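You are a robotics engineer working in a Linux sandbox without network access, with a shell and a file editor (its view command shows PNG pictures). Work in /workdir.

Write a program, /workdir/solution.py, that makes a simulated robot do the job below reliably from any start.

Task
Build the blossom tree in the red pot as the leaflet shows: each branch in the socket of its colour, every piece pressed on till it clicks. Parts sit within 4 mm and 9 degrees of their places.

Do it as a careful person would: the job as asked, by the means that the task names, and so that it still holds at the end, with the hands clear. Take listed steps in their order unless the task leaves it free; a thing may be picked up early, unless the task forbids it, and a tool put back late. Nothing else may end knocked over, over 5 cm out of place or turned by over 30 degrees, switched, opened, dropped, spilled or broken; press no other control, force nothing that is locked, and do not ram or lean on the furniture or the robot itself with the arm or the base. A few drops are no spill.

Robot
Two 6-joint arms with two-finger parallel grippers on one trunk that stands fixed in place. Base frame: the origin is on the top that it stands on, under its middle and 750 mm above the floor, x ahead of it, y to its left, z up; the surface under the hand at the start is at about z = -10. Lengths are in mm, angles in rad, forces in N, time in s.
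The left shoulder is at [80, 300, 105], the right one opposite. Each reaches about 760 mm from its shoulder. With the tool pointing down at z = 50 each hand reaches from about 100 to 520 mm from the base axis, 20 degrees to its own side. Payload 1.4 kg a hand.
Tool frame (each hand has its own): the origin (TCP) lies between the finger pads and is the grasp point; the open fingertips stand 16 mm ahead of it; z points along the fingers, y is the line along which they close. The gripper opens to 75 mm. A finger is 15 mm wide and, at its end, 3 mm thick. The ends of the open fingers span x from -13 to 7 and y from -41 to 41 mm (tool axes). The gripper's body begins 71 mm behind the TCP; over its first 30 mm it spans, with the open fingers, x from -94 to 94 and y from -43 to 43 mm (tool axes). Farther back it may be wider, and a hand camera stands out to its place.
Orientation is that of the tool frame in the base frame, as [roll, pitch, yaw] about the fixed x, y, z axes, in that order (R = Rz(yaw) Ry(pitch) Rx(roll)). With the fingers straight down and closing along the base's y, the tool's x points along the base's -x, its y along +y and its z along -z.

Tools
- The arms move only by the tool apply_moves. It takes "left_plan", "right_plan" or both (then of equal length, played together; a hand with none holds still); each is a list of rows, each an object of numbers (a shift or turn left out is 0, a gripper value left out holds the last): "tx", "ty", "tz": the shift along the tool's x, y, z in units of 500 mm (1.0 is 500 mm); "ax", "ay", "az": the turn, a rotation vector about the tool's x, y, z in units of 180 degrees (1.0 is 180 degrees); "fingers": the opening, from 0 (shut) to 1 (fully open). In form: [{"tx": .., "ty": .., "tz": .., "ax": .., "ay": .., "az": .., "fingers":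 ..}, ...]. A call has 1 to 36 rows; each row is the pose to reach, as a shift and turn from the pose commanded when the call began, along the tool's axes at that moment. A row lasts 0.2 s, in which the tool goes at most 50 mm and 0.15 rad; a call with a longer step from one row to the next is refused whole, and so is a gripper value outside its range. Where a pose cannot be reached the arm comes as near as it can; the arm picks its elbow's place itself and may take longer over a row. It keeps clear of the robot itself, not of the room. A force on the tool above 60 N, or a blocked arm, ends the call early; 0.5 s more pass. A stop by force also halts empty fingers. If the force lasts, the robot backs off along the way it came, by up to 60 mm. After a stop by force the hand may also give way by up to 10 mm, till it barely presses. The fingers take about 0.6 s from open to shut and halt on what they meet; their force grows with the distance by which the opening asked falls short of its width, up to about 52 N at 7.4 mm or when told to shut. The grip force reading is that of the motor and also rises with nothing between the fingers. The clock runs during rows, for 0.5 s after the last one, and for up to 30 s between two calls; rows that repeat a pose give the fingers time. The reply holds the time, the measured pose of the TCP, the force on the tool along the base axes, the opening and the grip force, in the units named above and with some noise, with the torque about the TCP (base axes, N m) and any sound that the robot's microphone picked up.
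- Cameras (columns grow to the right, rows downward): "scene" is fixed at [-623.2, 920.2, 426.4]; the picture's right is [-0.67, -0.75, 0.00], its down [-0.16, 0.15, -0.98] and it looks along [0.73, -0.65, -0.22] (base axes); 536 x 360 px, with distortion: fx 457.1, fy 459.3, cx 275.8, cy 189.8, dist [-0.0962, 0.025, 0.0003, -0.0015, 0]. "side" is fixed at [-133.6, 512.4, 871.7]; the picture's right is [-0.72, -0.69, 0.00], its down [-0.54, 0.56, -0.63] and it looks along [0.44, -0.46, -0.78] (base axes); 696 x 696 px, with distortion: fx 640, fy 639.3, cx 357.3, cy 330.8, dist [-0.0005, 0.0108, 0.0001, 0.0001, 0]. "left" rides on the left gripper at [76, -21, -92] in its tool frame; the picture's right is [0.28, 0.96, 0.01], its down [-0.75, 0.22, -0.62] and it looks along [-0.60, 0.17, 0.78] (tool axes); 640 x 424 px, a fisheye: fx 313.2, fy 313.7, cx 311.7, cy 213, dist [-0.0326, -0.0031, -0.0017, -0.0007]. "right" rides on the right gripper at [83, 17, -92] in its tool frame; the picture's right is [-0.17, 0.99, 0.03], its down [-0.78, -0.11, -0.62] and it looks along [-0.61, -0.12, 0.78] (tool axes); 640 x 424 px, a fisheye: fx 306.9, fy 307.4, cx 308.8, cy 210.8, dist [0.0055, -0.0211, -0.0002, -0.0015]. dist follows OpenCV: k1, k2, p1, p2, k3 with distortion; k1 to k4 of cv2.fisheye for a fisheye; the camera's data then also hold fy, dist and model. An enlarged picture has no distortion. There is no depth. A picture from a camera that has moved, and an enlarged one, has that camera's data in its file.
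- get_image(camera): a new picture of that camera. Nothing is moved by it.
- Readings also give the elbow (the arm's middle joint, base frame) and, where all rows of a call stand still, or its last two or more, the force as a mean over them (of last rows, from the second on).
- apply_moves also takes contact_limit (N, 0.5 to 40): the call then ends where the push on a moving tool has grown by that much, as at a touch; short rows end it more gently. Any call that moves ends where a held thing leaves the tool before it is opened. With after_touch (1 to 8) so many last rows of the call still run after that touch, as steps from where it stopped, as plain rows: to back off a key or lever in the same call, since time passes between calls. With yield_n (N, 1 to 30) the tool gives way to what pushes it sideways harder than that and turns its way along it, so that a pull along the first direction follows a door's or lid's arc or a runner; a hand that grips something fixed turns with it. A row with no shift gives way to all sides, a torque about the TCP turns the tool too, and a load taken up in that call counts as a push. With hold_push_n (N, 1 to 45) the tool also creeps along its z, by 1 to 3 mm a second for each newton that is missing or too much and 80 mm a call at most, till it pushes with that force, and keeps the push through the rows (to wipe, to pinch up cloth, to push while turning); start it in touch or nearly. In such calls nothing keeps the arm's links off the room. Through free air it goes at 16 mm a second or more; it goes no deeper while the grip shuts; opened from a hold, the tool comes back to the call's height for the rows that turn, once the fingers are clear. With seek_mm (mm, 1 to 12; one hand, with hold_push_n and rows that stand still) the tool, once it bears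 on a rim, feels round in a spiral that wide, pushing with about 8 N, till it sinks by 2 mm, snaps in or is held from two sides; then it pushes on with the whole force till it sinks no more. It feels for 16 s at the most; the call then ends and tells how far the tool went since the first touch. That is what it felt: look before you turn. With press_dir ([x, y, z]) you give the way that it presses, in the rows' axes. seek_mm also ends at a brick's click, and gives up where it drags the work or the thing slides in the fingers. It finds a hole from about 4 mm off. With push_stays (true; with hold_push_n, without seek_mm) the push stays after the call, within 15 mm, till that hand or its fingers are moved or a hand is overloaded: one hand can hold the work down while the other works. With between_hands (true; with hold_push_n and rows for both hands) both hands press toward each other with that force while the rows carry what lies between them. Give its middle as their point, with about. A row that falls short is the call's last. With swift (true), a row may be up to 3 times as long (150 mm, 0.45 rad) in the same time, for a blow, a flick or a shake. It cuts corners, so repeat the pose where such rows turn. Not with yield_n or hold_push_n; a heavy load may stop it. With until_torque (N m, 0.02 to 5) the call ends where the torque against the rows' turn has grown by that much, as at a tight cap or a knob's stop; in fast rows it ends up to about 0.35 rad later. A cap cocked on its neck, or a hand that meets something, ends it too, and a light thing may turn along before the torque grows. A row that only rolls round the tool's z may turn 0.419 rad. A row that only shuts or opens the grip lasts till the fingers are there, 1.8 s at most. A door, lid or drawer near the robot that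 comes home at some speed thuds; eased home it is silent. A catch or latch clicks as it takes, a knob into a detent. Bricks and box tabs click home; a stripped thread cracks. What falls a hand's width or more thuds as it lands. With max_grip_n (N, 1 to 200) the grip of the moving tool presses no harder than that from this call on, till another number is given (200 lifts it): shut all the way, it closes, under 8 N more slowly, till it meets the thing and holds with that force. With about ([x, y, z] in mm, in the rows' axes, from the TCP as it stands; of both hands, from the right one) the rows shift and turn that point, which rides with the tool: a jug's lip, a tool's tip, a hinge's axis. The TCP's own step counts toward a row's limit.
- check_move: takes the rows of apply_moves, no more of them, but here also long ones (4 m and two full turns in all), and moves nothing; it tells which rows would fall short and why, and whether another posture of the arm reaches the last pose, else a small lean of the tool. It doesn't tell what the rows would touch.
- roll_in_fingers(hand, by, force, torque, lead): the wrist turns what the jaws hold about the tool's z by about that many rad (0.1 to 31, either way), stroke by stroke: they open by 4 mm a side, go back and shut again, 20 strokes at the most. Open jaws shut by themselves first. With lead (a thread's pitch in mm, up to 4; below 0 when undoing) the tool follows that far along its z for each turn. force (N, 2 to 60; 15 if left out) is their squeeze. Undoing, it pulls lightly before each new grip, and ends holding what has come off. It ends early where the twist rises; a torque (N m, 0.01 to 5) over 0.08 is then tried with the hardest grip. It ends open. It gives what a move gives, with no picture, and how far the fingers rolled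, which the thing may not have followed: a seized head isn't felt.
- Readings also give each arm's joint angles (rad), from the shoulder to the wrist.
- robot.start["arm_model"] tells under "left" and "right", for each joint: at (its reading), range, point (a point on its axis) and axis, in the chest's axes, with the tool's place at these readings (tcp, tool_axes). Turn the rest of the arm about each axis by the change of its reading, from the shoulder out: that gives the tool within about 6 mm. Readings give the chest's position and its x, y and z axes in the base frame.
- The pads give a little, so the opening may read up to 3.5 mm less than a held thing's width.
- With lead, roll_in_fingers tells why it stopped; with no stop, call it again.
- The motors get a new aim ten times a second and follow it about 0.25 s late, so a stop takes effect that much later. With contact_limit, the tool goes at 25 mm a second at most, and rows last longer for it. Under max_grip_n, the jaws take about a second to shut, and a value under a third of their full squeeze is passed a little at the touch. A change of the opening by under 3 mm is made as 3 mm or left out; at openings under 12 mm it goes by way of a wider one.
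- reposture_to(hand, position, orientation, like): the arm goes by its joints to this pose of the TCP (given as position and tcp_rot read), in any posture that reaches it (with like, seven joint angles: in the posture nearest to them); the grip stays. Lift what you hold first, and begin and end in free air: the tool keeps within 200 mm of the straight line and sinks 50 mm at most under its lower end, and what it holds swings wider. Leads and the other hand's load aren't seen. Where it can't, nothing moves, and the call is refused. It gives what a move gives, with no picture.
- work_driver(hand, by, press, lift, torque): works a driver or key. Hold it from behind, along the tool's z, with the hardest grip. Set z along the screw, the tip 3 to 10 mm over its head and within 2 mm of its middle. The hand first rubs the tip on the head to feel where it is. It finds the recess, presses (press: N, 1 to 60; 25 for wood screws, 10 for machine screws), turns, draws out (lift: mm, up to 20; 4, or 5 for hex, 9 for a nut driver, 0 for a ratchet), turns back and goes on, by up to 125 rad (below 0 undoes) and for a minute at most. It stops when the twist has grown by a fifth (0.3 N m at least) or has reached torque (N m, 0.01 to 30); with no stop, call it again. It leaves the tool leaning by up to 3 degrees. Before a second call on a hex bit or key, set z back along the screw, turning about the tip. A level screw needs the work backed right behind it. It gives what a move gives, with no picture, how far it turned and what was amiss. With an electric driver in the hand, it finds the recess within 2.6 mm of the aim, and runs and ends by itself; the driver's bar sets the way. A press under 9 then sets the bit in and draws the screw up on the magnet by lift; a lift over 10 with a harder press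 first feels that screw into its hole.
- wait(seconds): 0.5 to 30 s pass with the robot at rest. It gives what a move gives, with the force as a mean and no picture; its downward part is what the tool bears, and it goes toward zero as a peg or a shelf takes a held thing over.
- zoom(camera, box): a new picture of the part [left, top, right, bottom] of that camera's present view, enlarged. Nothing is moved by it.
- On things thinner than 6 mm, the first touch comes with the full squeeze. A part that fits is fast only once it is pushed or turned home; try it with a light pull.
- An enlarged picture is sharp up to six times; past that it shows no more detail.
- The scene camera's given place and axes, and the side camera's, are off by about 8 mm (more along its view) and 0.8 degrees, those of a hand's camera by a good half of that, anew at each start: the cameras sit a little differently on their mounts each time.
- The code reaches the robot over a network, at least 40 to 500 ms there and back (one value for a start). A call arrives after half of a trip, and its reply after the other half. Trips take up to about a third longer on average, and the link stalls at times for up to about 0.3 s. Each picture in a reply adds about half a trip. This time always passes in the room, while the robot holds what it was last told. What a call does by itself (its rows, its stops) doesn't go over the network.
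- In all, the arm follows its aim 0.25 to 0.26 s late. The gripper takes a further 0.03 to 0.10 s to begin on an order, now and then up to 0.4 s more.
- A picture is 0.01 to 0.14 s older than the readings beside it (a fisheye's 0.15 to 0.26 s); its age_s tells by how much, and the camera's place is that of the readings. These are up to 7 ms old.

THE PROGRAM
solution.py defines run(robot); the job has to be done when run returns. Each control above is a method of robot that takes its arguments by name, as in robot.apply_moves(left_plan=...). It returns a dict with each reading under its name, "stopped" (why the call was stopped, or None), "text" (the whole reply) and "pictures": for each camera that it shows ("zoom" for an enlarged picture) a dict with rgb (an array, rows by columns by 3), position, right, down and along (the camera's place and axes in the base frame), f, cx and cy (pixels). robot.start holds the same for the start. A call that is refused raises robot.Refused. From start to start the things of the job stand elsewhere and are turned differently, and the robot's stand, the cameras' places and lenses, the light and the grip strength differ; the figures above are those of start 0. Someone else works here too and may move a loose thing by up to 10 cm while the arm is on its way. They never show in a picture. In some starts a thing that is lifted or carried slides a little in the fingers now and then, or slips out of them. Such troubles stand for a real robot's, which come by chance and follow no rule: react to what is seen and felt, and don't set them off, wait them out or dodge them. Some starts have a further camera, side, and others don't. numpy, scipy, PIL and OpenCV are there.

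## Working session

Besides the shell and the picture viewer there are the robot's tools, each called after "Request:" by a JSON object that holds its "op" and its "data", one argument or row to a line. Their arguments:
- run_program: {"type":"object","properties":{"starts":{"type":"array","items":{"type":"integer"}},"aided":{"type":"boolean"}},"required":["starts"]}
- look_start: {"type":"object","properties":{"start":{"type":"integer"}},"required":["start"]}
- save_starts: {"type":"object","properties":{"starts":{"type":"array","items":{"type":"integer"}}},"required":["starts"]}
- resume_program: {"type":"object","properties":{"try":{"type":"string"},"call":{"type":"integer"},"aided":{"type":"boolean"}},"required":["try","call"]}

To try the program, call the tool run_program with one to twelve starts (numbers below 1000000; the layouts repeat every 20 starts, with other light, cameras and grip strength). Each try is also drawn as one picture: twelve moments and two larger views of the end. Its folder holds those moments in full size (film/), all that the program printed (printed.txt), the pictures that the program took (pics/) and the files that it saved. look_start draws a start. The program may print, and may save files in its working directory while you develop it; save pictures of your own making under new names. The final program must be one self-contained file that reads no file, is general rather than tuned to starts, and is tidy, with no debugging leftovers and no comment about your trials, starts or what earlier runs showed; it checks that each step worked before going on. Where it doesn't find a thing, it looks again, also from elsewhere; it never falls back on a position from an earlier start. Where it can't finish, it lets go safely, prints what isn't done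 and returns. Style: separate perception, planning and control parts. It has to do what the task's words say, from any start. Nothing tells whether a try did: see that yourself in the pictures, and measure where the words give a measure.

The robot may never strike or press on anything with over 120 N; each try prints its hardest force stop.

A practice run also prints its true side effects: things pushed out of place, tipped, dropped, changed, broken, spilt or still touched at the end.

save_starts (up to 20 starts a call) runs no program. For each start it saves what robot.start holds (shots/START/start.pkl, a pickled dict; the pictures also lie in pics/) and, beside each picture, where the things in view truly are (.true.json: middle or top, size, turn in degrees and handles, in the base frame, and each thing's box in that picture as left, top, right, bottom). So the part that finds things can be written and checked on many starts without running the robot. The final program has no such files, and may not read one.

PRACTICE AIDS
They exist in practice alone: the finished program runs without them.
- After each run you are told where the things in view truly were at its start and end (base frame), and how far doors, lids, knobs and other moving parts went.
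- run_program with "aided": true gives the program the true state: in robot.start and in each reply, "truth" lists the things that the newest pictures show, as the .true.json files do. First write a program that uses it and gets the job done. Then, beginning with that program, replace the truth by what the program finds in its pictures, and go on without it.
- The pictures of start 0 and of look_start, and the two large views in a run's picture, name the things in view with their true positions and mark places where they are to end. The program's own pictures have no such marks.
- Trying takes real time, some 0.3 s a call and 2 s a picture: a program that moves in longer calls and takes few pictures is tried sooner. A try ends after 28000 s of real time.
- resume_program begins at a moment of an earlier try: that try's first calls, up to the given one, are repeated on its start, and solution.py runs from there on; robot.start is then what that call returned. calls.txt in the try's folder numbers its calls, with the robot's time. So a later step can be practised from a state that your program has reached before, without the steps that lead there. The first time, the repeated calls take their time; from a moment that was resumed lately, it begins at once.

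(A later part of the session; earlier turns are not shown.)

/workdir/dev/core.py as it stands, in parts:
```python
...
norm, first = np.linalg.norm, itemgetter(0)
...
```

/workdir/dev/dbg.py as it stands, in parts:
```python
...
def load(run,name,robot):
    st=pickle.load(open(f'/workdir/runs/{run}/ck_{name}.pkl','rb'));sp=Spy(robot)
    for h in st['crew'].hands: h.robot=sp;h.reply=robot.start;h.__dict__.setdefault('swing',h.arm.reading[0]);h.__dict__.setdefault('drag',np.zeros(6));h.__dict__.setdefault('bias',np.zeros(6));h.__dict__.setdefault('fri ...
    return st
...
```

Request:
{"op": "run_program", "data": {
  "starts": [76,77,78,79,1080,2081,30082,400083,5084,60085,700086,8087]
}}

```text
start 76: the program ran to its end; ended at 2171 s after 900 calls; force stops 0; side effects: none; picture: runs/048_start76/film.png
truly, at the start (base frame, mm): tree trunk middle [383.0, 197.0, 80.0], turned -80.0 degrees; red banded branch middle [208.0, 452.0, 38.0], turned -52.0 degrees; blue banded branch middle [319.0, 337.0, 38.0], turned 75.0 degrees; white banded branch middle [295.0, 475.0, 38.0], turned -128.0 degrees; green banded branch middle [230.0, 329.0, 38.0], turned 148.0 degrees; yellow blossom middle [326.0, -189.0, 20.0], turned -69.0 degrees; yellow blossom middle [340.0, -264.0, 20.0], turned -85.0 degrees; yellow blossom middle [429.0, -142.0, 20.0], turned -67.0 degrees; yellow blossom middle [408.0, -293.0, 20.0], turned -98.0 degrees; green leaf sprig middle [432.0, -194.0, 20.0], turned -84.0 degrees; yellow blossom middle [306.0, -100.0, 20.0], turned -80.0 degrees; yellow blossom middle [379.0, -186.0, 20.0], turned -73.0 degrees; green leaf sprig middle [332.0, -310.0, 20.0], turned -85.0 degrees; yellow blossom middle [399.0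, -79.0, 20.0], turned -69.0 degrees; yellow blossom middle [448.0, -242.0, 20.0], turned -89.0 degrees; green leaf sprig middle [364.0, -129.0, 20.0], turned -76.0 degrees
truly, at the end (base frame, mm): tree trunk middle [268.0, 160.0, 100.0], turned -83.0 degrees; red banded branch middle [235.0, 88.0, 98.0], turned -85.0 degrees; blue banded branch middle [223.0, 222.0, 108.0], turned -83.0 degrees; white banded branch middle [321.0, 119.0, 123.0], turned -85.0 degrees; green banded branch middle [307.0, 211.0, 132.0], turned -83.0 degrees; yellow blossom middle [217.0, 41.0, 128.0], turned -77.0 degrees; yellow blossom middle [259.0, 78.0, 133.0], turned -1.0 degrees; yellow blossom middle [253.0, 181.0, 179.0], turned 42.0 degrees; yellow blossom middle [197.0, 262.0, 137.0], turned 23.0 degrees; green leaf sprig middle [328.0, 194.0, 156.0], turned -19.0 degrees; yellow blossom middle [357.0, 93.0, 152.0], turned 0.0 degrees; yellow blossom middle [336.0, 139.0, 158.0], turned -34.0 degrees; green leaf sprig middle [210.0, 96.0, 122.0], turned -75.0 degrees; yellow blossom middle [334.0, 243.0, 162.0], turned -97.0 degrees; yellow blossom middle [262.0, 135.0, 167.0], turned 13.0 degrees; green leaf sprig middle [306.0, 96.0, 147.0], turned -108.0 degrees
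sprig on the green branch (right): the sprig is not where it was

start 77: the program ran to its end; ended at 2125 s after 941 calls; force stops 0; side effects: none; picture: runs/048_start77/film.png
truly, at the start (base frame, mm): tree trunk middle [368.0, 191.0, 76.0], turned -82.0 degrees; red banded branch middle [200.0, 450.0, 34.0], turned -54.0 degrees; blue banded branch middle [309.0, 332.0, 34.0], turned 73.0 degrees; white banded branch middle [289.0, 470.0, 34.0], turned -130.0 degrees; green banded branch middle [218.0, 326.0, 34.0], turned 147.0 degrees; yellow blossom middle [417.0, -184.0, 15.0], turned -66.0 degrees; yellow blossom middle [351.0, -201.0, 15.0], turned -82.0 degrees; yellow blossom middle [348.0, -156.0, 15.0], turned -95.0 degrees; yellow blossom middle [393.0, -124.0, 15.0], turned -94.0 degrees; green leaf sprig middle [283.0, -88.0, 15.0], turned -76.0 degrees; yellow blossom middle [291.0, -219.0, 15.0], turned -92.0 degrees; yellow blossom middle [301.0, -316.0, 15.0], turned -85.0 degrees; green leaf sprig middle [370.0, -252.0, 15.0], turned -89.0 degrees; yellow blossom middle [384.0, -76.0, 15.0], turned -80.0 degrees; yellow blossom middle [416.0, -258.0, 15.0], turned -86.0 degrees; green leaf sprig middle [299.0, -156.0, 15.0], turned -92.0 degrees
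truly, at the end (base frame, mm): tree trunk middle [248.0, 174.0, 96.0], turned -98.0 degrees; red banded branch middle [197.0, 111.0, 95.0], turned -99.0 degrees; blue banded branch middle [221.0, 246.0, 104.0], turned -98.0 degrees; white banded branch middle [289.0, 120.0, 120.0], turned -99.0 degrees; green banded branch middle [300.0, 213.0, 129.0], turned -98.0 degrees; yellow blossom middle [239.0, 198.0, 177.0], turned -4.0 degrees; yellow blossom middle [318.0, 84.0, 150.0], turned -90.0 degrees; yellow blossom middle [335.0, 238.0, 159.0], turned -33.0 degrees; yellow blossom middle [286.0, 235.0, 165.0], turned -34.0 degrees; green leaf sprig middle [246.0, 256.0, 128.0], turned -69.0 degrees; yellow blossom middle [310.0, 135.0, 155.0], turned -15.0 degrees; yellow blossom middle [218.0, 95.0, 130.0], turned -15.0 degrees; green leaf sprig middle [269.0, 101.0, 144.0], turned -15.0 degrees; yellow blossom middle [196.0, 239.0, 140.0], turned -67.0 degrees; yellow blossom middle [236.0, 151.0, 165.0], turned -3.0 degrees; green leaf sprig middle [316.0, 191.0, 154.0], turned -4.0 degrees
blue branch: the blue branch does not go on

start 78: the program ran to its end; ended at 2185 s after 918 calls; force stops 0; side effects: none; picture: runs/048_start78/film.png
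truly, at the start (base frame, mm): tree trunk middle [376.0, 220.0, 75.0], turned -77.0 degrees; red banded branch middle [189.0, 467.0, 34.0], turned -49.0 degrees; blue banded branch middle [305.0, 357.0, 34.0], turned 78.0 degrees; white banded branch middle [274.0, 493.0, 33.0], turned -125.0 degrees; green banded branch middle [216.0, 345.0, 33.0], turned 151.0 degrees; yellow blossom middle [315.0, -70.0, 15.0], turned -72.0 degrees; yellow blossom middle [382.0, -161.0, 15.0], turned -75.0 degrees; yellow blossom middle [382.0, -114.0, 15.0], turned -90.0 degrees; yellow blossom middle [405.0, -267.0, 15.0], turned -67.0 degrees; green leaf sprig middle [362.0, -276.0, 15.0], turned -68.0 degrees; yellow blossom middle [335.0, -112.0, 15.0], turned -93.0 degrees; yellow blossom middle [428.0, -150.0, 15.0], turned -66.0 degrees; green leaf sprig middle [335.0, -240.0, 15.0], turned -64.0 degrees; yellow blossom middle [345.0, -188.0, 15.0], turned -81.0 degrees; yellow blossom middle [453.0, -235.0, 15.0], turned -81.0 degrees; green leaf sprig middle [430.0, -48.0, 15.0], turned -65.0 degrees
truly, at the end (base frame, mm): tree trunk middle [274.0, 153.0, 95.0], turned -91.0 degrees; red banded branch middle [233.0, 86.0, 93.0], turned -92.0 degrees; blue banded branch middle [239.0, 220.0, 102.0], turned -91.0 degrees; white banded branch middle [320.0, 105.0, 118.0], turned -93.0 degrees; green banded branch middle [320.0, 197.0, 127.0], turned -91.0 degrees; yellow blossom middle [219.0, 263.0, 132.0], turned -29.0 degrees; yellow blossom middle [339.0, 122.0, 152.0], turned -11.0 degrees; yellow blossom middle [351.0, 225.0, 156.0], turned -71.0 degrees; yellow blossom middle [209.0, 42.0, 122.0], turned 19.0 degrees; green leaf sprig middle [303.0, 84.0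, 141.0], turned -11.0 degrees; yellow blossom middle [352.0, 74.0, 147.0], turned -9.0 degrees; yellow blossom middle [263.0, 175.0, 173.0], turned 5.0 degrees; green leaf sprig middle [209.0, 97.0, 116.0], turned -86.0 degrees; yellow blossom middle [255.0, 73.0, 128.0], turned -9.0 degrees; yellow blossom middle [266.0, 129.0, 162.0], turned 4.0 degrees; green leaf sprig middle [263.0, 232.0, 126.0], turned -77.0 degrees

start 79: the program ran to its end; ended at 2339 s after 1009 calls; force stops 0; side effects: none; picture: runs/048_start79/film.png
truly, at the start (base frame, mm): tree trunk middle [418.0, 78.0, 72.0], turned -101.0 degrees; red banded branch middle [349.0, 380.0, 32.0], turned -73.0 degrees; blue banded branch middle [409.0, 233.0, 32.0], turned 54.0 degrees; white banded branch middle [436.0, 369.0, 31.0], turned -149.0 degrees; green banded branch middle [324.0, 257.0, 31.0], turned 127.0 degrees; yellow blossom middle [248.0, -174.0, 14.0], turned -102.0 degrees; yellow blossom middle [199.0, -331.0, 14.0], turned -114.0 degrees; yellow blossom middle [336.0, -292.0, 14.0], turned -101.0 degrees; yellow blossom middle [240.0, -396.0, 14.0], turned -108.0 degrees; green leaf sprig middle [272.0, -295.0, 14.0], turned -104.0 degrees; yellow blossom middle [290.0, -193.0, 14.0], turned -111.0 degrees; yellow blossom middle [188.0, -374.0, 14.0], turned -110.0 degrees; green leaf sprig middle [288.0, -245.0, 14.0], turned -109.0 degrees; yellow blossom middle [337.0, -202.0, 14.0], turned -114.0 degrees; yellow blossom middle [331.0, -245.0, 14.0], turned -101.0 degrees; green leaf sprig middle [237.0, -224.0, 14.0], turned -115.0 degrees
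truly, at the end (base frame, mm): tree trunk middle [318.0, 53.0, 92.0], turned -90.0 degrees; red banded branch middle [278.0, -13.0, 90.0], turned -91.0 degrees; blue banded branch middle [282.0, 119.0, 99.0], turned -90.0 degrees; white banded branch middle [364.0, 7.0, 114.0], turned -92.0 degrees; green banded branch middle [362.0, 98.0, 123.0], turned -90.0 degrees; yellow blossom middle [397.0, -22.0, 143.0], turned -37.0 degrees; yellow blossom middle [255.0, -57.0, 119.0], turned 23.0 degrees; yellow blossom middle [382.0, 25.0, 148.0], turned -5.0 degrees; yellow blossom middle [306.0, 76.0, 169.0], turned 59.0 degrees; green leaf sprig middle [255.0, -2.0, 113.0], turned -82.0 degrees; yellow blossom middle [392.0, 126.0, 152.0], turned -42.0 degrees; yellow blossom middle [300.0, -25.0, 124.0], turned 49.0 degrees; green leaf sprig middle [380.0, 80.0, 147.0], turned -27.0 degrees; yellow blossom middle [310.0, 30.0, 158.0], turned -98.0 degrees; yellow blossom middle [345.0, 117.0, 158.0], turned -131.0 degrees; green leaf sprig middle [305.0, 131.0, 122.0], turned -72.0 degrees
red branch: the red branch did not click
blossom on the blue branch (left): the blossom is not where it was
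blossom on the blue branch (left): there is too little room to grip the blossom

start 1080: the program ran to its end; ended at 3024 s after 1136 calls; force stops 0; side effects: none; picture: runs/048_start1080/film.png
truly, at the start (base frame, mm): tree trunk middle [414.0, 143.0, 73.0], turned -88.0 degrees; red banded branch middle [276.0, 419.0, 30.0], turned -60.0 degrees; blue banded branch middle [373.0, 289.0, 30.0], turned 67.0 degrees; white banded branch middle [369.0, 429.0, 30.0], turned -136.0 degrees; green banded branch middle [280.0, 294.0, 30.0], turned 140.0 degrees; yellow blossom middle [305.0, -120.0, 11.0], turned -82.0 degrees; yellow blossom middle [405.0, -253.0, 11.0], turned -94.0 degrees; yellow blossom middle [298.0, -240.0, 11.0], turned -99.0 degrees; yellow blossom middle [371.0, -357.0, 11.0], turned -71.0 degrees; green leaf sprig middle [280.0, -304.0, 11.0], turned -97.0 degrees; yellow blossom middle [414.0, -118.0, 11.0], turned -102.0 degrees; yellow blossom middle [305.0, -185.0, 11.0], turned -88.0 degrees; green leaf sprig middle [330.0, -307.0, 11.0], turned -79.0 degrees; yellow blossom middle [342.0, -247.0, 11.0], turned -94.0 degrees; yellow blossom middle [426.0, -294.0, 11.0], turned -78.0 degrees; green leaf sprig middle [352.0, -183.0, 11.0], turned -91.0 degrees
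truly, at the end (base frame, mm): tree trunk middle [293.0, 130.0, 94.0], turned -80.0 degrees; red banded branch middle [264.0, 53.0, 92.0], turned -81.0 degrees; blue banded branch middle [244.0, 192.0, 102.0], turned -80.0 degrees; white banded branch middle [350.0, 90.0, 118.0], turned -82.0 degrees; green banded branch middle [332.0, 184.0, 128.0], turned -81.0 degrees; yellow blossom middle [389.0, 64.0, 149.0], turned -27.0 degrees; yellow blossom middle [215.0, 232.0, 133.0], turned -80.0 degrees; yellow blossom middle [289.0, 44.0, 129.0], turned 2.0 degrees; yellow blossom middle [248.0, 3.0, 123.0], turned 0.0 degrees; green leaf sprig middle [237.0, 60.0, 117.0], turned -73.0 degrees; yellow blossom middle [289.0, 104.0, 164.0], turned -133.0 degrees; yellow blossom middle [314.0, -235.0, 11.0], turned 134.0 degrees; green leaf sprig middle [336.0, 66.0, 143.0], turned 3.0 degrees; yellow blossom middle [222.0, 176.0, 139.0], turned -4.0 degrees; yellow blossom middle [365.0, 111.0, 154.0], turned -30.0 degrees; green leaf sprig middle [354.0, 168.0, 152.0], turned -17.0 degrees
blossom on the blue branch (tip): the blossom is not where it was
blossom on the trunk (left): no blossom can be gripped
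blossom on the trunk (left): no blossom can be gripped
blossom on the trunk (left): no blossom can be gripped
blossom on the trunk (left): no blossom can be gripped
blossom on the trunk (left): no blossom can be gripped
blossom on the trunk (left): no blossom can be gripped
blossom on the trunk (left): no blossom can be gripped
Stopped: the blossom on the trunk (left) could not be fitted.
Not done: blossom on the trunk (left)

start 2081: the program ran to its end; ended at 1669 s after 714 calls; force stops 0; side effects: none; picture: runs/048_start2081/film.png
truly, at the start (base frame, mm): tree trunk middle [419.0, 71.0, 82.0], turned -96.0 degrees; red banded branch middle [317.0, 362.0, 39.0], turned -68.0 degrees; blue banded branch middle [397.0, 221.0, 39.0], turned 59.0 degrees; white banded branch middle [411.0, 360.0, 39.0], turned -144.0 degrees; green banded branch middle [304.0, 238.0, 39.0], turned 132.0 degrees; yellow blossom middle [358.0, -258.0, 20.0], turned -97.0 degrees; yellow blossom middle [234.0, -361.0, 20.0], turned -104.0 degrees; yellow blossom middle [234.0, -314.0, 20.0], turned -82.0 degrees; yellow blossom middle [302.0, -423.0, 20.0], turned -78.0 degrees; green leaf sprig middle [345.0, -387.0, 20.0], turned -104.0 degrees; yellow blossom middle [300.0, -309.0, 20.0], turned -108.0 degrees; yellow blossom middle [250.0, -420.0, 20.0], turned -96.0 degrees; green leaf sprig middle [262.0, -236.0, 20.0], turned -106.0 degrees; yellow blossom middle [383.0, -212.0, 20.0], turned -82.0 degrees; yellow blossom middle [357.0, -321.0, 20.0], turned -111.0 degrees; green leaf sprig middle [309.0, -259.0, 20.0], turned -101.0 degrees
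truly, at the end (base frame, mm): tree trunk middle [281.0, 54.0, 103.0], turned -97.0 degrees; red banded branch middle [231.0, -11.0, 102.0], turned -98.0 degrees; blue banded branch middle [252.0, 128.0, 111.0], turned -97.0 degrees; white banded branch middle [325.0, -1.0, 127.0], turned -99.0 degrees; green banded branch middle [334.0, 96.0, 137.0], turned -97.0 degrees; yellow blossom middle [369.0, 122.0, 168.0], turned -124.0 degrees; yellow blossom middle [252.0, -27.0, 138.0], turned 16.0 degrees; yellow blossom middle [200.0, -54.0, 132.0], turned 16.0 degrees; yellow blossom middle [346.0, 16.0, 164.0], turned -48.0 degrees; green leaf sprig middle [278.0, 138.0, 136.0], turned -66.0 degrees; yellow blossom middle [355.0, -36.0, 158.0], turned -118.0 degrees; yellow blossom middle [227.0, 120.0, 148.0], turned 26.0 degrees; green leaf sprig middle [207.0, 4.0, 126.0], turned -90.0 degrees; yellow blossom middle [272.0, 79.0, 186.0], turned 0.0 degrees; yellow blossom middle [319.0, 118.0, 174.0], turned -108.0 degrees; green leaf sprig middle [305.0, -20.0, 152.0], turned -89.0 degrees

start 30082: the program ran to its end; ended at 2366 s after 960 calls; force stops 0; side effects: none; picture: runs/048_start30082/film.png
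truly, at the start (base frame, mm): tree trunk middle [390.0, 158.0, 73.0], turned -84.0 degrees; red banded branch middle [236.0, 427.0, 33.0], turned -56.0 degrees; blue banded branch middle [335.0, 304.0, 33.0], turned 71.0 degrees; white banded branch middle [322.0, 442.0, 33.0], turned -132.0 degrees; green banded branch middle [248.0, 302.0, 33.0], turned 144.0 degrees; yellow blossom middle [360.0, -236.0, 15.0], turned -92.0 degrees; yellow blossom middle [293.0, -287.0, 15.0], turned -82.0 degrees; yellow blossom middle [352.0, -168.0, 15.0], turned -71.0 degrees; yellow blossom middle [414.0, -216.0, 15.0], turned -100.0 degrees; green leaf sprig middle [378.0, -325.0, 15.0], turned -85.0 degrees; yellow blossom middle [302.0, -179.0, 15.0], turned -83.0 degrees; yellow blossom middle [304.0, -232.0, 15.0], turned -77.0 degrees; green leaf sprig middle [288.0, -129.0, 15.0], turned -77.0 degrees; yellow blossom middle [413.0, -169.0, 15.0], turned -91.0 degrees; yellow blossom middle [414.0, -296.0, 15.0], turned -73.0 degrees; green leaf sprig middle [300.0, -352.0, 15.0], turned -74.0 degrees
truly, at the end (base frame, mm): tree trunk middle [275.0, 154.0, 93.0], turned -77.0 degrees; red banded branch middle [251.0, 81.0, 91.0], turned -79.0 degrees; blue banded branch middle [226.0, 209.0, 100.0], turned -77.0 degrees; white banded branch middle [331.0, 120.0, 115.0], turned -78.0 degrees; green banded branch middle [308.0, 207.0, 124.0], turned -77.0 degrees; yellow blossom middle [369.0, 98.0, 144.0], turned -24.0 degrees; yellow blossom middle [275.0, 73.0, 125.0], turned 4.0 degrees; yellow blossom middle [288.0, 221.0, 159.0], turned -16.0 degrees; yellow blossom middle [259.0, 173.0, 170.0], turned -27.0 degrees; green leaf sprig middle [319.0,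 96.0, 138.0], turned 6.0 degrees; yellow blossom middle [343.0, 141.0, 149.0], turned -25.0 degrees; yellow blossom middle [238.0, 33.0, 120.0], turned 0.0 degrees; green leaf sprig middle [245.0, 227.0, 123.0], turned -123.0 degrees; yellow blossom middle [331.0, 241.0, 153.0], turned -13.0 degrees; yellow blossom middle [272.0, 129.0, 159.0], turned -13.0 degrees; green leaf sprig middle [226.0, 86.0, 114.0], turned 2.0 degrees

start 400083: the program ran to its end; ended at 1480 s after 716 calls; force stops 0; side effects: none; picture: runs/048_start400083/film.png
truly, at the start (base frame, mm): tree trunk middle [403.0, 156.0, 78.0], turned -85.0 degrees; red banded branch middle [253.0, 427.0, 37.0], turned -57.0 degrees; blue banded branch middle [352.0, 302.0, 37.0], turned 70.0 degrees; white banded branch middle [341.0, 441.0, 37.0], turned -133.0 degrees; green banded branch middle [263.0, 302.0, 37.0], turned 143.0 degrees; yellow blossom middle [299.0, -133.0, 19.0], turned -85.0 degrees; yellow blossom middle [424.0, -170.0, 19.0], turned -76.0 degrees; yellow blossom middle [363.0, -187.0, 19.0], turned -93.0 degrees; yellow blossom middle [373.0, -352.0, 19.0], turned -76.0 degrees; green leaf sprig middle [344.0, -122.0, 19.0], turned -95.0 degrees; yellow blossom middle [313.0, -177.0, 19.0], turned -94.0 degrees; yellow blossom middle [362.0, -242.0, 19.0], turned -96.0 degrees; green leaf sprig middle [303.0, -338.0, 19.0], turned -92.0 degrees; yellow blossom middle [393.0, -134.0, 19.0], turned -74.0 degrees; yellow blossom middle [416.0, -303.0, 19.0], turned -101.0 degrees; green leaf sprig middle [313.0, -233.0, 19.0], turned -81.0 degrees
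truly, at the end (base frame, mm): tree trunk middle [288.0, 126.0, 98.0], turned -93.0 degrees; red banded branch middle [245.0, 61.0, 96.0], turned -94.0 degrees; blue banded branch middle [255.0, 194.0, 106.0], turned -93.0 degrees; white banded branch middle [334.0, 78.0, 121.0], turned -93.0 degrees; green banded branch middle [335.0, 169.0, 130.0], turned -93.0 degrees; yellow blossom middle [352.0, 95.0, 156.0], turned -8.0 degrees; yellow blossom middle [277.0, 149.0, 176.0], turned -73.0 degrees; yellow blossom middle [366.0, 47.0, 150.0], turned -9.0 degrees; yellow blossom middle [266.0, 47.0, 131.0], turned -13.0 degrees; green leaf sprig middle [353.0, 150.0, 154.0], turned -29.0 degrees; yellow blossom middle [232.0, 184.0, 141.0], turned -61.0 degrees; yellow blossom middle [236.0, 238.0, 135.0], turned 13.0 degrees; green leaf sprig middle [221.0, 73.0, 120.0], turned -85.0 degrees; yellow blossom middle [367.0, 197.0, 160.0], turned -2.0 degrees; yellow blossom middle [319.0, 189.0, 165.0], turned -89.0 degrees; green leaf sprig middle [316.0, 58.0, 144.0], turned -8.0 degrees

start 5084: the program ran to its end; ended at 1670 s after 723 calls; force stops 0; side effects: none; picture: runs/048_start5084/film.png
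truly, at the start (base frame, mm): tree trunk middle [394.0, 94.0, 78.0], turned -93.0 degrees; red banded branch middle [283.0, 383.0, 37.0], turned -65.0 degrees; blue banded branch middle [363.0, 246.0, 37.0], turned 62.0 degrees; white banded branch middle [371.0, 385.0, 37.0], turned -141.0 degrees; green banded branch middle [275.0, 258.0, 37.0], turned 135.0 degrees; yellow blossom middle [261.0, -168.0, 19.0], turned -104.0 degrees; yellow blossom middle [245.0, -283.0, 19.0], turned -93.0 degrees; yellow blossom middle [295.0, -339.0, 19.0], turned -93.0 degrees; yellow blossom middle [300.0, -387.0, 19.0], turned -87.0 degrees; green leaf sprig middle [228.0, -396.0, 19.0], turned -103.0 degrees; yellow blossom middle [367.0, -226.0, 19.0], turned -76.0 degrees; yellow blossom middle [352.0, -282.0, 19.0], turned -93.0 degrees; green leaf sprig middle [257.0, -238.0, 19.0], turned -88.0 degrees; yellow blossom middle [302.0, -296.0, 19.0], turned -91.0 degrees; yellow blossom middle [335.0, -355.0, 19.0], turned -82.0 degrees; green leaf sprig middle [249.0, -328.0, 19.0], turned -82.0 degrees
truly, at the end (base frame, mm): tree trunk middle [258.0, 71.0, 98.0], turned -96.0 degrees; red banded branch middle [211.0, 8.0, 96.0], turned -97.0 degrees; blue banded branch middle [228.0, 140.0, 106.0], turned -96.0 degrees; white banded branch middle [300.0, 20.0, 121.0], turned -97.0 degrees; green banded branch middle [306.0, 111.0, 130.0], turned -96.0 degrees; yellow blossom middle [329.0, -13.0, 150.0], turned -87.0 degrees; yellow blossom middle [232.0, -7.0, 131.0], turned -88.0 degrees; yellow blossom middle [183.0, -33.0, 125.0], turned 17.0 degrees; yellow blossom middle [204.0, 132.0, 140.0], turned 10.0 degrees; green leaf sprig middle [188.0, 21.0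, 120.0], turned 46.0 degrees; yellow blossom middle [247.0, 48.0, 165.0], turned -1.0 degrees; yellow blossom middle [292.0, 132.0, 165.0], turned -2.0 degrees; green leaf sprig middle [281.0, 1.0, 144.0], turned -12.0 degrees; yellow blossom middle [212.0, 184.0, 135.0], turned -64.0 degrees; yellow blossom middle [319.0, 36.0, 155.0], turned -12.0 degrees; green leaf sprig middle [253.0, 150.0, 129.0], turned -79.0 degrees

start 60085: the program ran to its end; ended at 1507 s after 670 calls; force stops 0; side effects: none; picture: runs/048_start60085/film.png
truly, at the start (base frame, mm): tree trunk middle [344.0, 76.0, 78.0], turned -92.0 degrees; red banded branch middle [220.0, 358.0, 34.0], turned -64.0 degrees; blue banded branch middle [312.0, 224.0, 34.0], turned 63.0 degrees; white banded branch middle [316.0, 363.0, 34.0], turned -140.0 degrees; green banded branch middle [217.0, 234.0, 34.0], turned 136.0 degrees; yellow blossom middle [215.0, -177.0, 14.0], turned -107.0 degrees; yellow blossom middle [186.0, -374.0, 14.0], turned -85.0 degrees; yellow blossom middle [211.0, -311.0, 14.0], turned -88.0 degrees; yellow blossom middle [276.0, -419.0, 14.0], turned -76.0 degrees; green leaf sprig middle [295.0, -345.0, 14.0], turned -101.0 degrees; yellow blossom middle [270.0, -191.0, 14.0], turned -85.0 degrees; yellow blossom middle [243.0, -385.0, 14.0], turned -90.0 degrees; green leaf sprig middle [268.0, -300.0, 14.0], turned -98.0 degrees; yellow blossom middle [333.0, -194.0, 14.0], turned -90.0 degrees; yellow blossom middle [208.0, -417.0, 14.0], turned -81.0 degrees; green leaf sprig middle [208.0, -255.0, 14.0], turned -96.0 degrees
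truly, at the end (base frame, mm): tree trunk middle [208.0, 72.0, 100.0], turned -102.0 degrees; red banded branch middle [150.0, 10.0, 98.0], turned -104.0 degrees; blue banded branch middle [185.0, 150.0, 108.0], turned -102.0 degrees; white banded branch middle [247.0, 12.0, 124.0], turned -104.0 degrees; green banded branch middle [265.0, 109.0, 135.0], turned -102.0 degrees; yellow blossom middle [158.0, 144.0, 146.0], turned -9.0 degrees; yellow blossom middle [170.0, -8.0, 136.0], turned 114.0 degrees; yellow blossom middle [275.0, -27.0, 156.0], turned -108.0 degrees; yellow blossom middle [115.0, -31.0, 129.0], turned -7.0 degrees; green leaf sprig middle [212.0, 158.0, 134.0], turned 35.0 degrees; yellow blossom middle [304.0, 133.0, 166.0], turned -39.0 degrees; yellow blossom middle [194.0, 49.0, 172.0], turned 25.0 degrees; green leaf sprig middle [225.0, -6.0, 150.0], turned -124.0 degrees; yellow blossom middle [173.0, 200.0, 140.0], turned 19.0 degrees; yellow blossom middle [270.0, 27.0, 162.0], turned 86.0 degrees; green leaf sprig middle [281.0, 86.0, 160.0], turned -8.0 degrees

start 700086: the program ran to its end; ended at 1753 s after 768 calls; force stops 0; side effects: none; picture: runs/048_start700086/film.png
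truly, at the start (base frame, mm): tree trunk middle [402.0, 22.0, 86.0], turned -103.0 degrees; red banded branch middle [339.0, 324.0, 42.0], turned -75.0 degrees; blue banded branch middle [402.0, 173.0, 42.0], turned 52.0 degrees; white banded branch middle [434.0, 309.0, 41.0], turned -151.0 degrees; green banded branch middle [310.0, 202.0, 41.0], turned 125.0 degrees; yellow blossom middle [181.0, -340.0, 22.0], turned -114.0 degrees; yellow blossom middle [181.0, -390.0, 22.0], turned -84.0 degrees; yellow blossom middle [270.0, -281.0, 22.0], turned -90.0 degrees; yellow blossom middle [224.0, -437.0, 22.0], turned -110.0 degrees; green leaf sprig middle [282.0, -360.0, 22.0], turned -122.0 degrees; yellow blossom middle [210.0, -261.0, 22.0], turned -96.0 degrees; yellow blossom middle [152.0, -445.0, 22.0], turned -102.0 degrees; green leaf sprig middle [242.0, -328.0, 22.0], turned -99.0 degrees; yellow blossom middle [333.0, -233.0, 22.0], turned -123.0 degrees; yellow blossom middle [281.0, -416.0, 22.0], turned -118.0 degrees; green leaf sprig middle [262.0, -233.0, 22.0], turned -106.0 degrees
truly, at the end (base frame, mm): tree trunk middle [272.0, 39.0, 108.0], turned -111.0 degrees; red banded branch middle [205.0, -13.0, 106.0], turned -112.0 degrees; blue banded branch middle [261.0, 120.0, 116.0], turned -111.0 degrees; white banded branch middle [302.0, -27.0, 132.0], turned -112.0 degrees; green banded branch middle [335.0, 67.0, 143.0], turned -111.0 degrees; yellow blossom middle [269.0, 66.0, 192.0], turned -103.0 degrees; yellow blossom middle [222.0, -35.0, 143.0], turned 76.0 degrees; yellow blossom middle [325.0, 93.0, 180.0], turned -93.0 degrees; yellow blossom middle [257.0, 171.0, 148.0], turned -79.0 degrees; green leaf sprig middle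 [277.0, -41.0, 158.0], turned 1.0 degrees; yellow blossom middle [254.0, 18.0, 180.0], turned -119.0 degrees; yellow blossom middle [164.0, -49.0, 137.0], turned -72.0 degrees; green leaf sprig middle [185.0, 7.0, 131.0], turned 47.0 degrees; yellow blossom middle [326.0, -15.0, 170.0], turned -101.0 degrees; yellow blossom middle [234.0, 118.0, 154.0], turned -50.0 degrees; green leaf sprig middle [346.0, 41.0, 168.0], turned -17.0 degrees

start 8087: the program ran to its end; ended at 1837 s after 805 calls; force stops 0; side effects: none; picture: runs/048_start8087/film.png
truly, at the start (base frame, mm): tree trunk middle [417.0, 42.0, 88.0], turned -101.0 degrees; red banded branch middle [338.0, 340.0, 42.0], turned -73.0 degrees; blue banded branch middle [409.0, 192.0, 42.0], turned 54.0 degrees; white banded branch middle [436.0, 329.0, 42.0], turned -149.0 degrees; green banded branch middle [315.0, 218.0, 42.0], turned 127.0 degrees; yellow blossom middle [235.0, -190.0, 22.0], turned -100.0 degrees; yellow blossom middle [213.0, -370.0, 22.0], turned -113.0 degrees; yellow blossom middle [271.0, -266.0, 22.0], turned -108.0 degrees; yellow blossom middle [347.0, -266.0, 22.0], turned -88.0 degrees; green leaf sprig middle [285.0, -215.0, 22.0], turned -93.0 degrees; yellow blossom middle [219.0, -265.0, 22.0], turned -96.0 degrees; yellow blossom middle [345.0, -326.0, 22.0], turned -93.0 degrees; green leaf sprig middle [258.0, -443.0, 22.0], turned -104.0 degrees; yellow blossom middle [341.0, -215.0, 22.0], turned -116.0 degrees; yellow blossom middle [198.0, -315.0, 22.0], turned -92.0 degrees; green leaf sprig middle [308.0, -375.0, 22.0], turned -98.0 degrees
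truly, at the end (base frame, mm): tree trunk middle [278.0, 38.0, 110.0], turned -102.0 degrees; red banded branch middle [219.0, -26.0, 108.0], turned -104.0 degrees; blue banded branch middle [255.0, 118.0, 118.0], turned -102.0 degrees; white banded branch middle [319.0, -23.0, 135.0], turned -103.0 degrees; green banded branch middle [337.0, 76.0, 145.0], turned -102.0 degrees; yellow blossom middle [342.0, -8.0, 173.0], turned -18.0 degrees; yellow blossom middle [323.0, 101.0, 184.0], turned -7.0 degrees; yellow blossom middle [348.0, -63.0, 167.0], turned -124.0 degrees; yellow blossom middle [227.0, 111.0, 157.0], turned 34.0 degrees; green leaf sprig middle [296.0, -42.0, 161.0], turned -18.0 degrees; yellow blossom middle [376.0, 100.0, 177.0], turned -69.0 degrees; yellow blossom middle [183.0, -68.0, 140.0], turned -20.0 degrees; green leaf sprig middle [283.0, 126.0, 144.0], turned -85.0 degrees; yellow blossom middle [240.0, -44.0, 146.0], turned -94.0 degrees; yellow blossom middle [271.0, 65.0, 196.0], turned 40.0 degrees; green leaf sprig middle [196.0, -8.0, 134.0], turned -93.0 degrees
blue branch: the blue branch does not go on
```

View /workdir/runs/048_start1080/film.png

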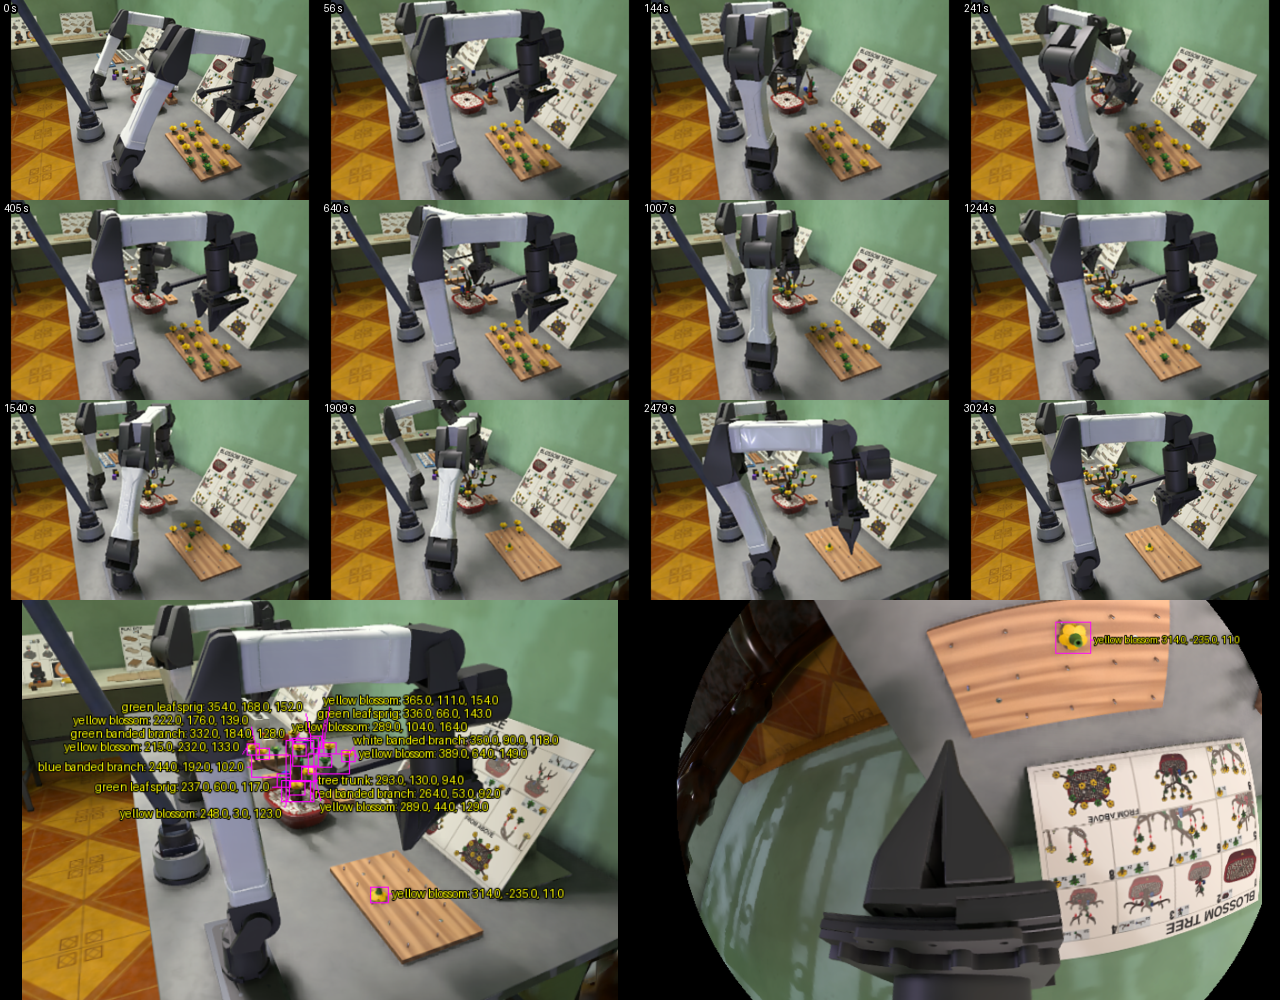

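```bash
cd /workdir/runs/048_start1080; ls; ls pics | wc -l; ls pics | tail -8; ls film; cat printed.txt | head -30 | cut -c1-200; head -3 calls.txt | cut -c1-200; cat ../../dev/m.py; cat ../../dev/dbg.py | head -80
```

```text
calls.txt
film
film.png
pics
printed.txt
solution.py
776
992_zoom.json
992_zoom.png
994_zoom.json
994_zoom.png
996_zoom.json
996_zoom.png
998_zoom.json
998_zoom.png
00_0s.png
01_56s.png
02_144s.png
03_241s.png
04_405s.png
05_640s.png
06_1007s.png
07_1244s.png
08_1540s.png
09_1909s.png
10_2479s.png
11_3024s.png
blossom on the blue branch (tip): the blossom is not where it was
blossom on the trunk (left): no blossom can be gripped
blossom on the trunk (left): no blossom can be gripped
blossom on the trunk (left): no blossom can be gripped
blossom on the trunk (left): no blossom can be gripped
blossom on the trunk (left): no blossom can be gripped
blossom on the trunk (left): no blossom can be gripped
blossom on the trunk (left): no blossom can be gripped
Stopped: the blossom on the trunk (left) could not be fitted.
Not done: blossom on the trunk (left)
1 0.2 s get_image
2 0.7 s get_image
3 3.4 s apply_moves
import sys,cv2,numpy as np
# usage: m.py out cols width files...
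out,cols,w=sys.argv[1],int(sys.argv[2]),int(sys.argv[3]); fs=sys.argv[4:]
ims=[]
for f in fs:
    im=cv2.imread(f)
    if im is None: continue
    s=w/im.shape[1]
    im=cv2.resize(im,None,fx=s,fy=s,interpolation=cv2.INTER_AREA if s<1 else cv2.INTER_CUBIC)
    cv2.putText(im,f.split('/')[-1][:-4],(4,14),0,0.5,(0,0,0),3);cv2.putText(im,f.split('/')[-1][:-4],(4,14),0,0.5,(255,255,255),1)
    ims.append(im)
rows=[]
for i in range(0,len(ims),cols):
    r=ims[i:i+cols]; h=max(x.shape[0] for x in r)
    R=np.zeros((h,w*cols,3),np.uint8)
    for j,x in enumerate(r): R[:x.shape[0],j*w:j*w+min(w,x.shape[1])]=x[:,:w]
    rows.append(R)
cv2.imwrite('/workdir/view/'+out+'.png',np.vstack(rows))
from core import *
import core,pickle,time,os
np.set_printoptions(precision=2,suppress=True,linewidth=170)
def draw(belief,pic,owners=None,size=533,text='',crop=False):
    owners=owners or belief.things+belief.arms
    os_=outlines(belief,pic,owners);tc=inverse(pic.arm.camera())
    for o in os_: o.place(pic,tc)
    x0=np.zeros(2);sd=pic.size.max()
    if crop and os_:
        u=np.vstack([o.pixels for o in os_]);lo,hi=u.min(0)-15,u.max(0)+15;sd=(hi-lo).max();x0=(lo+hi)/2-sd/2
    k=size/sd;im=cv2.warpAffine(pic.rgb[...,::-1],np.array([[k,0,-k*x0[0]],[0,k,-k*x0[1]]]),(size,size),flags=cv2.INTER_LINEAR)
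    im=(255*(np.clip(im,0,255)/255)**.75).astype(np.uint8)
    for o in os_:
        r,s=find_edges(pic,o,max(2.5,.5*o.per_mm))
        for u,a,b in zip(o.pixels,r,s):
            cv2.circle(im,tuple(int(v) for v in np.round((u-x0)*k*16)),13,(255,255,0) if b>.08 and abs(a)<max(1.2,.3*o.per_mm) else (255,0,255),-1,cv2.LINE_AA,4)
    im=np.ascontiguousarray(im[::-1,::-1])
    cv2.putText(im,text,(4,14),0,.45,(0,0,0),3);cv2.putText(im,text,(4,14),0,.45,(255,255,255),1)
    return im
def sheet(ims,name='a',cols=3):
    ims=list(ims);ims+=[ims[0]*0]*(-len(ims)%cols)
    cv2.imwrite(f'/workdir/view/{name}.png',np.vstack([np.hstack(ims[i:i+cols]) for i in range(0,len(ims),cols)]))
def p6(T): return np.r_[T[:3,3],Rotation.from_matrix(T[:3,:3]).as_euler('xyz',degrees=True)]
def nm(o): return getattr(o,'name',None) or o.side
def sh(s): return ' '.join(f'{nm(o)}:{v:.2f}' for o,v in s.items())
def armstr(a): return f'{a.side} off{a.offset/DEG} sag{a.sag/DEG} base{p6(a.base)}'
class Log:
    f=None;n=0;calls=0;t0=time.time();depth=0;time=0
def log(*a):
    if Log.f is None: Log.f=open('log.txt','w')
    print(f'[{Log.calls} {Log.time:.0f}s {time.time()-Log.t0:.0f}]',*a,file=Log.f,flush=True)
class Spy:
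    def __init__(s,r): s.r=r;s.start=r.start;s.Refused=r.Refused
    def __getattr__(s,k):
        if k.startswith('__') or k=='r': raise AttributeError(k)
        def f(**kw):
            Log.calls+=1;r=getattr(s.r,k)(**kw);Log.time=r.get('time',Log.time)
            x={k:v for k,v in r.items() if not k.startswith(('left_','right_','chest','truth','text','time','pictures','left joints','right joints')) and v}
            if x and k=='apply_moves': log('REPLY',x)
            if r.get('truth'): Log.truth=r['truth']
            return r
        return f
    def __getstate__(s): return {}
def hook(job=None):
    """log every picture once, with the belief as it stands when the next robot call is made"""
    ob,lo,pi,se=core.observe,core.locate,Hand.picture,Hand.send;pend=[]
    def flush():
        for p in pend:
            B=p.arm.belief
            if hasattr(p,'txt'): cv2.imwrite(f'ov_{p.n:04d}.jpg',draw(B,p,size=640,text=f'{p.n} {p.arm.side} {p.txt}'))
        pend.clear()
    def observe(B,p,o):
        s=ob(B,p,o)
        if not Log.depth: p.txt=sh(s);log('see',p.n,p.arm.side,p.txt,'| miss' if not s else '','s=%.4f'%B.scale)
        return s
    def locate(B,p,t,*a,**k):
        Log.depth+=1;s=lo(B,p,t,*a,**k);Log.depth-=1;p.txt=f'loc {t.name}:{s:.2f}';log('locate',p.n,p.arm.side,p.txt);return s
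    def picture(s,*a,**k):
        flush();p=pi(s,*a,**k);p.n=Log.calls;pend.append(p);p.txt=''
        if getattr(Log,'keep',1):
            rgb=p.rgb;p.rgb=None;pickle.dump(p,open(f'pic_{p.n:04d}.pkl','wb'));p.rgb=rgb
        return p
    def send(s,*a,**k): flush();return se(s,*a,**k)
    core.observe=observe;core.locate=locate;Hand.picture=picture;Hand.send=send;Log.flush=flush;log('start')
def loadpic(run,n):
    import glob
    d=glob.glob(f'/workdir/runs/{run}')[0];p=pickle.load(open(f'{d}/pic_{n:04d}.pkl','rb'))
    p.rgb=cv2.GaussianBlur((cv2.imread(sorted(glob.glob(f'{d}/pics/*_zoom.png'),key=lambda f:int(f.split('/')[-1].split('_')[0]))[sorted(glob.glob(f'{d}/pic_*.pkl')).index(f'{d}/pic_{n:04d}.pkl')-len(glob.glob(f'{d}/pic_*.pkl'))])[...,::-1]*p.arm.gains).astype(np.float32),(0,0),.8);return p
def save(name,**st):
    Log.flush();pickle.dump(st,open(f'ck_{name}.pkl','wb'));log('CHECKPOINT',name,Log.calls)
def load(run,name,robot):
    st=pickle.load(open(f'/workdir/runs/{run}/ck_{name}.pkl','rb'));sp=Spy(robot)
    for h in st['crew'].hands: h.robot=sp;h.reply=robot.start;h.__dict__.setdefault('swing',h.arm.reading[0]);h.__dict__.setdefault('drag',np.zeros(6));h.__dict__.setdefault('bias',np.zeros(6));h.__dict__.setdefault('friction',JOINT_FRICTION)
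    return st
def rep(h): return f"{h.side} F{h.value('contact_force')} op{h.value('opening')} g{h.value('gripper_force')} tcp{p6(h.arm.pose())}"
def picns(r): return sorted(int(f[-8:-4]) for f in __import__('glob').glob(f'/workdir/runs/{r}/pic_*.pkl'))
class NoRobot: start={};Refused=Exception
def trace():
    import functools
    def wrap(cls,name,post=None):
```

```bash
cd /workdir; grep -n "def disc_mean" src/30_perception.py; sed -n '/^def disc_mean/,$p' src/30_perception.py; grep -n "FLOWER_\|def flower_shape" src/20_kit.py; sed -n '/^def flower_shape/,/^def [a-z]/p' src/20_kit.py
```

```text
618:def disc_mean(image, radius, at=(0, 0)):
def disc_mean(image, radius, at=(0, 0)):
    """The mean over a disc at an offset from each cell."""
    disc = np.float32(norm(np.moveaxis(np.mgrid[-16:17, -16:17], 0, -1) - at, axis=2) < radius)
    return cv2.filter2D(image, -1, disc / disc.sum())


def flower_scores(rgb, per_mm):
    """For each kind, how much a flower's colour stands out around each cell of a top view."""
    red, green, blue = cv2.split(rgb)
    tints = {"blossom": green - 1.5 * blue - np.maximum(3 * (green - red), red - green),
             "sprig": np.minimum(2 * (green - red), green - blue)}
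    scores = []
    for kind in PETALS:
        tint = np.maximum(tints[kind], 0) / (blue + 25)
        middle = disc_mean(tint, 13 * per_mm)
        around = np.sort([disc_mean(tint, 5 * per_mm, 23 * per_mm * at[:2]) for at in ring(10)], 0)
        scores.append(np.maximum(middle - around[-4:].mean(0), 0) / (middle + 0.3))
    return np.array(scores)


def spot_flowers(belief, pictures, area, cell=2.0, count=14):
    """Patches like a flower's head that no known thing explains: score, kind and middle."""
    heights = belief.table + belief.scale * (BOARD_HEIGHT + FLOWER_HEAD - np.array([0, 7, 14]))
    grids, per_mm = flat_grid(area, cell) + heights[:, None, None, None] * Z, belief.scale / cell
    total, seen = np.zeros((len(PETALS), *grids.shape[:3])), np.full(grids.shape[:3], 0.3)
    for picture in pictures:
        picture.arm.read(picture.reading, picture.opening)
        free = cv2.erode(np.float32(paint(belief, picture)[0] < 0), np.ones((5, 5)), borderValue=0)
        camera = picture.arm.camera()
        for level, grid in enumerate(grids):
            pixels = picture.project(carry(inverse(camera), grid))
            weight = ((disc_mean(sample(free, pixels), 15 * per_mm) > 0.9)
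                      * unit(camera[:3, 3] - grid)[..., 2] ** 2)
            total[:, level] += weight * flower_scores(sample(picture.rgb, pixels), per_mm)
            seen[level] += weight
    seen[1:] *= 1.08  # most flowers stand upright on the board
    spots = []
    for kind, scores in zip(PETALS, total / seen):
        for _ in range(count):
            peak = np.unravel_index(scores.argmax(), scores.shape)
            spots.append((scores[peak], kind, grids[peak]))
            scores[:, norm((grids[0] - grids[peak])[..., :2], axis=2) < 24] = 0
    return spots
181:FLOWER_STEM = [(4.44, 0), (4.78, 6.7), (7.1, 11.6)]
182:FLOWER_HEAD, FLOWER_WIDTH, BOARD_HEIGHT = 18.0, 27.8, 10.0
183:FLOWER_RESTS = (0, 56, 90, 180)  # the leans at which a flower can lie, in degrees
186:def flower_shape(kind, pinch=X, ratio=1.0):
189:    solids = [("stem", lathe(FLOWER_STEM[i:i + 2])) for i in range(len(FLOWER_STEM) - 1)]
196:    balls = [[0, 0, 4.5, 5], [0, 0, 14, 8], balls_at(10.5 * ring(10) + FLOWER_HEAD * Z, 5)]
def flower_shape(kind, pinch=X, ratio=1.0):
    """The origin is under the middle of the stem.  A grip squashes it to a ratio along a line."""
    material, width = PETALS[kind]
    solids = [("stem", lathe(FLOWER_STEM[i:i + 2])) for i in range(len(FLOWER_STEM) - 1)]
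    solids.append((material, lathe([(5.2, 12.6), (3.7, 20)])))
    for out, up, length, slope, phase in PETAL_RINGS:
        petal = np.vstack([ring(12) * [length, width, 0] + z * Z for z in (-0.27, 0.27)])
        petal = carry(pose(about(Y, -slope), (out, 0, up)), petal)
        solids += [(material, petal @ about(Z, phase + k * 72 * DEG).T) for k in range(5)]
    squash = np.eye(3) - (1 - ratio) * np.outer(pinch, pinch)
    balls = [[0, 0, 4.5, 5], [0, 0, 14, 8], balls_at(10.5 * ring(10) + FLOWER_HEAD * Z, 5)]
    return Shape([(material, points @ squash) for material, points in solids], balls)


def board_balls(pegs):
```

```bash
cd /workdir/runs/048_start1080; cat > /workdir/dev/q.py <<'E'
import json,glob,numpy as np,sys
d=sys.argv[1];P=np.array(eval(sys.argv[2]),float)
fs=sorted(glob.glob(d+'/pics/*_zoom.json'),key=lambda f:int(f.split('/')[-1].split('_')[0]))
out=[]
for f in fs:
    j=json.load(open(f));v=P-np.array(j['position']);z=v@j['along']
    u=j['f']*(v@j['right'])/z+j['cx'];w=j['f']*(v@j['down'])/z+j['cy']
    if z>0 and 0<u<2*j['cx'] and 0<w<2*j['cy']: out.append(f"{f.split('/')[-1].split('_')[0]}({np.linalg.norm(v):.0f},{j['f']:.0f})")
print(' '.join(out))
E
python3 /workdir/dev/q.py . "[310,-210,11]"; tail -3 calls.txt; cat pics/998_zoom.json | head -30 | tr -d '\n ' | cut -c1-500
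```

```text
012(288,319) 016(288,549) 019(503,334) 021(505,441) 024(517,429) 026(481,399) 029(585,468) 031(605,430) 034(567,398) 038(502,334) 046(779,334) 088(316,317) 090(286,317) 092(293,317) 095(423,317) 097(285,317) 100(373,317) 101(373,317) 105(512,356) 107(497,313) 114(500,313) 117(496,380) 121(491,372) 138(507,457) 157(539,473) 161(534,459) 166(529,427) 171(542,512) 178(494,337) 185(511,425) 189(717,317) 191(712,311) 195(712,307) 200(393,210) 203(391,209) 207(382,208) 212(401,290) 219(394,322) 226(416,430) 229(645,385) 231(635,329) 235(631,332) 268(746,318) 270(738,307) 274(737,312) 306(242,1295) 309(221,1318) 313(219,1242) 343(494,206) 364(173,1348) 367(144,1296) 371(140,1256) 440(512,333) 503(134,1281) 507(108,1283) 515(593,948) 518(593,957) 527(593,955) 531(593,953) 547(173,1264) 550(316,317) 552(286,317) 554(290,317) 556(422,317) 558(283,317) 560(372,317) 563(370,317) 698(471,347) 756(492,326) 955(606,1484) 958(606,1474) 966(606,1448) 970(606,1450) 986(314,317) 988(285,317) 990(291,317) 992(420,317) 994(283,317) 996(371,317) 998(369,317) 1002(314,317) 1004(286,317) 1006(292,317) 1009(422,317) 1011(283,317) 1013(371,317) 1015(368,317) 1019(316,317) 1021(284,317) 1023(292,317) 1025(421,317) 1027(282,317) 1029(371,317) 1031(369,317) 1034(504,334) 1041(780,334) 1048(300,317) 1050(281,317) 1052(303,317) 1054(451,317) 1057(271,317) 1059(340,317) 1061(338,317) 1064(316,317) 1066(286,317) 1068(291,317) 1070(422,317) 1072(284,317) 1074(372,317) 1076(369,317) 1079(503,334) 1085(780,334) 1092(301,317) 1094(282,317) 1096(304,317) 1098(451,317) 1100(271,317) 1102(340,317) 1104(339,317) 1108(316,317) 1110(283,317) 1112(292,317) 1114(420,317) 1116(283,317) 1118(372,317) 1120(367,317) 1123(502,334) 1129(782,334) 1136(300,317) 1138(282,317) 1140(305,317) 1142(451,317) 1144(271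,317) 1146(340,317) 1148(338,317) 1151(315,317) 1153(285,317) 1155(291,317) 1157(420,317) 1159(283,317) 1161(373,317) 1163(369,317) 1167(502,334) 1173(781,334) 1180(300,317) 1182(283,317) 1184(305,317) 1186(452,317) 1188(272,317) 1190(340,317) 1192(339,317)
1134 3015.9 s apply_moves
1135 3016.2 s zoom
1136 3023.4 s apply_moves
{"position":[96.3,-71.0,278.1],"right":[0.3859,0.906,0.174],"down":[0.5908,-0.3875,0.7077],"along":[0.7086,-0.1703,-0.6848],"f":317.0,"cx":360.3,"cy":370.9,"age_s":0.189}
```

```bash
cd /workdir/runs/048_start1080/pics; rm -f /workdir/view/a.png; python3 /workdir/dev/m.py a 3 430 092_zoom.png 503_zoom.png 507_zoom.png 547_zoom.png 554_zoom.png 990_zoom.png
```

```text
(no output)
```

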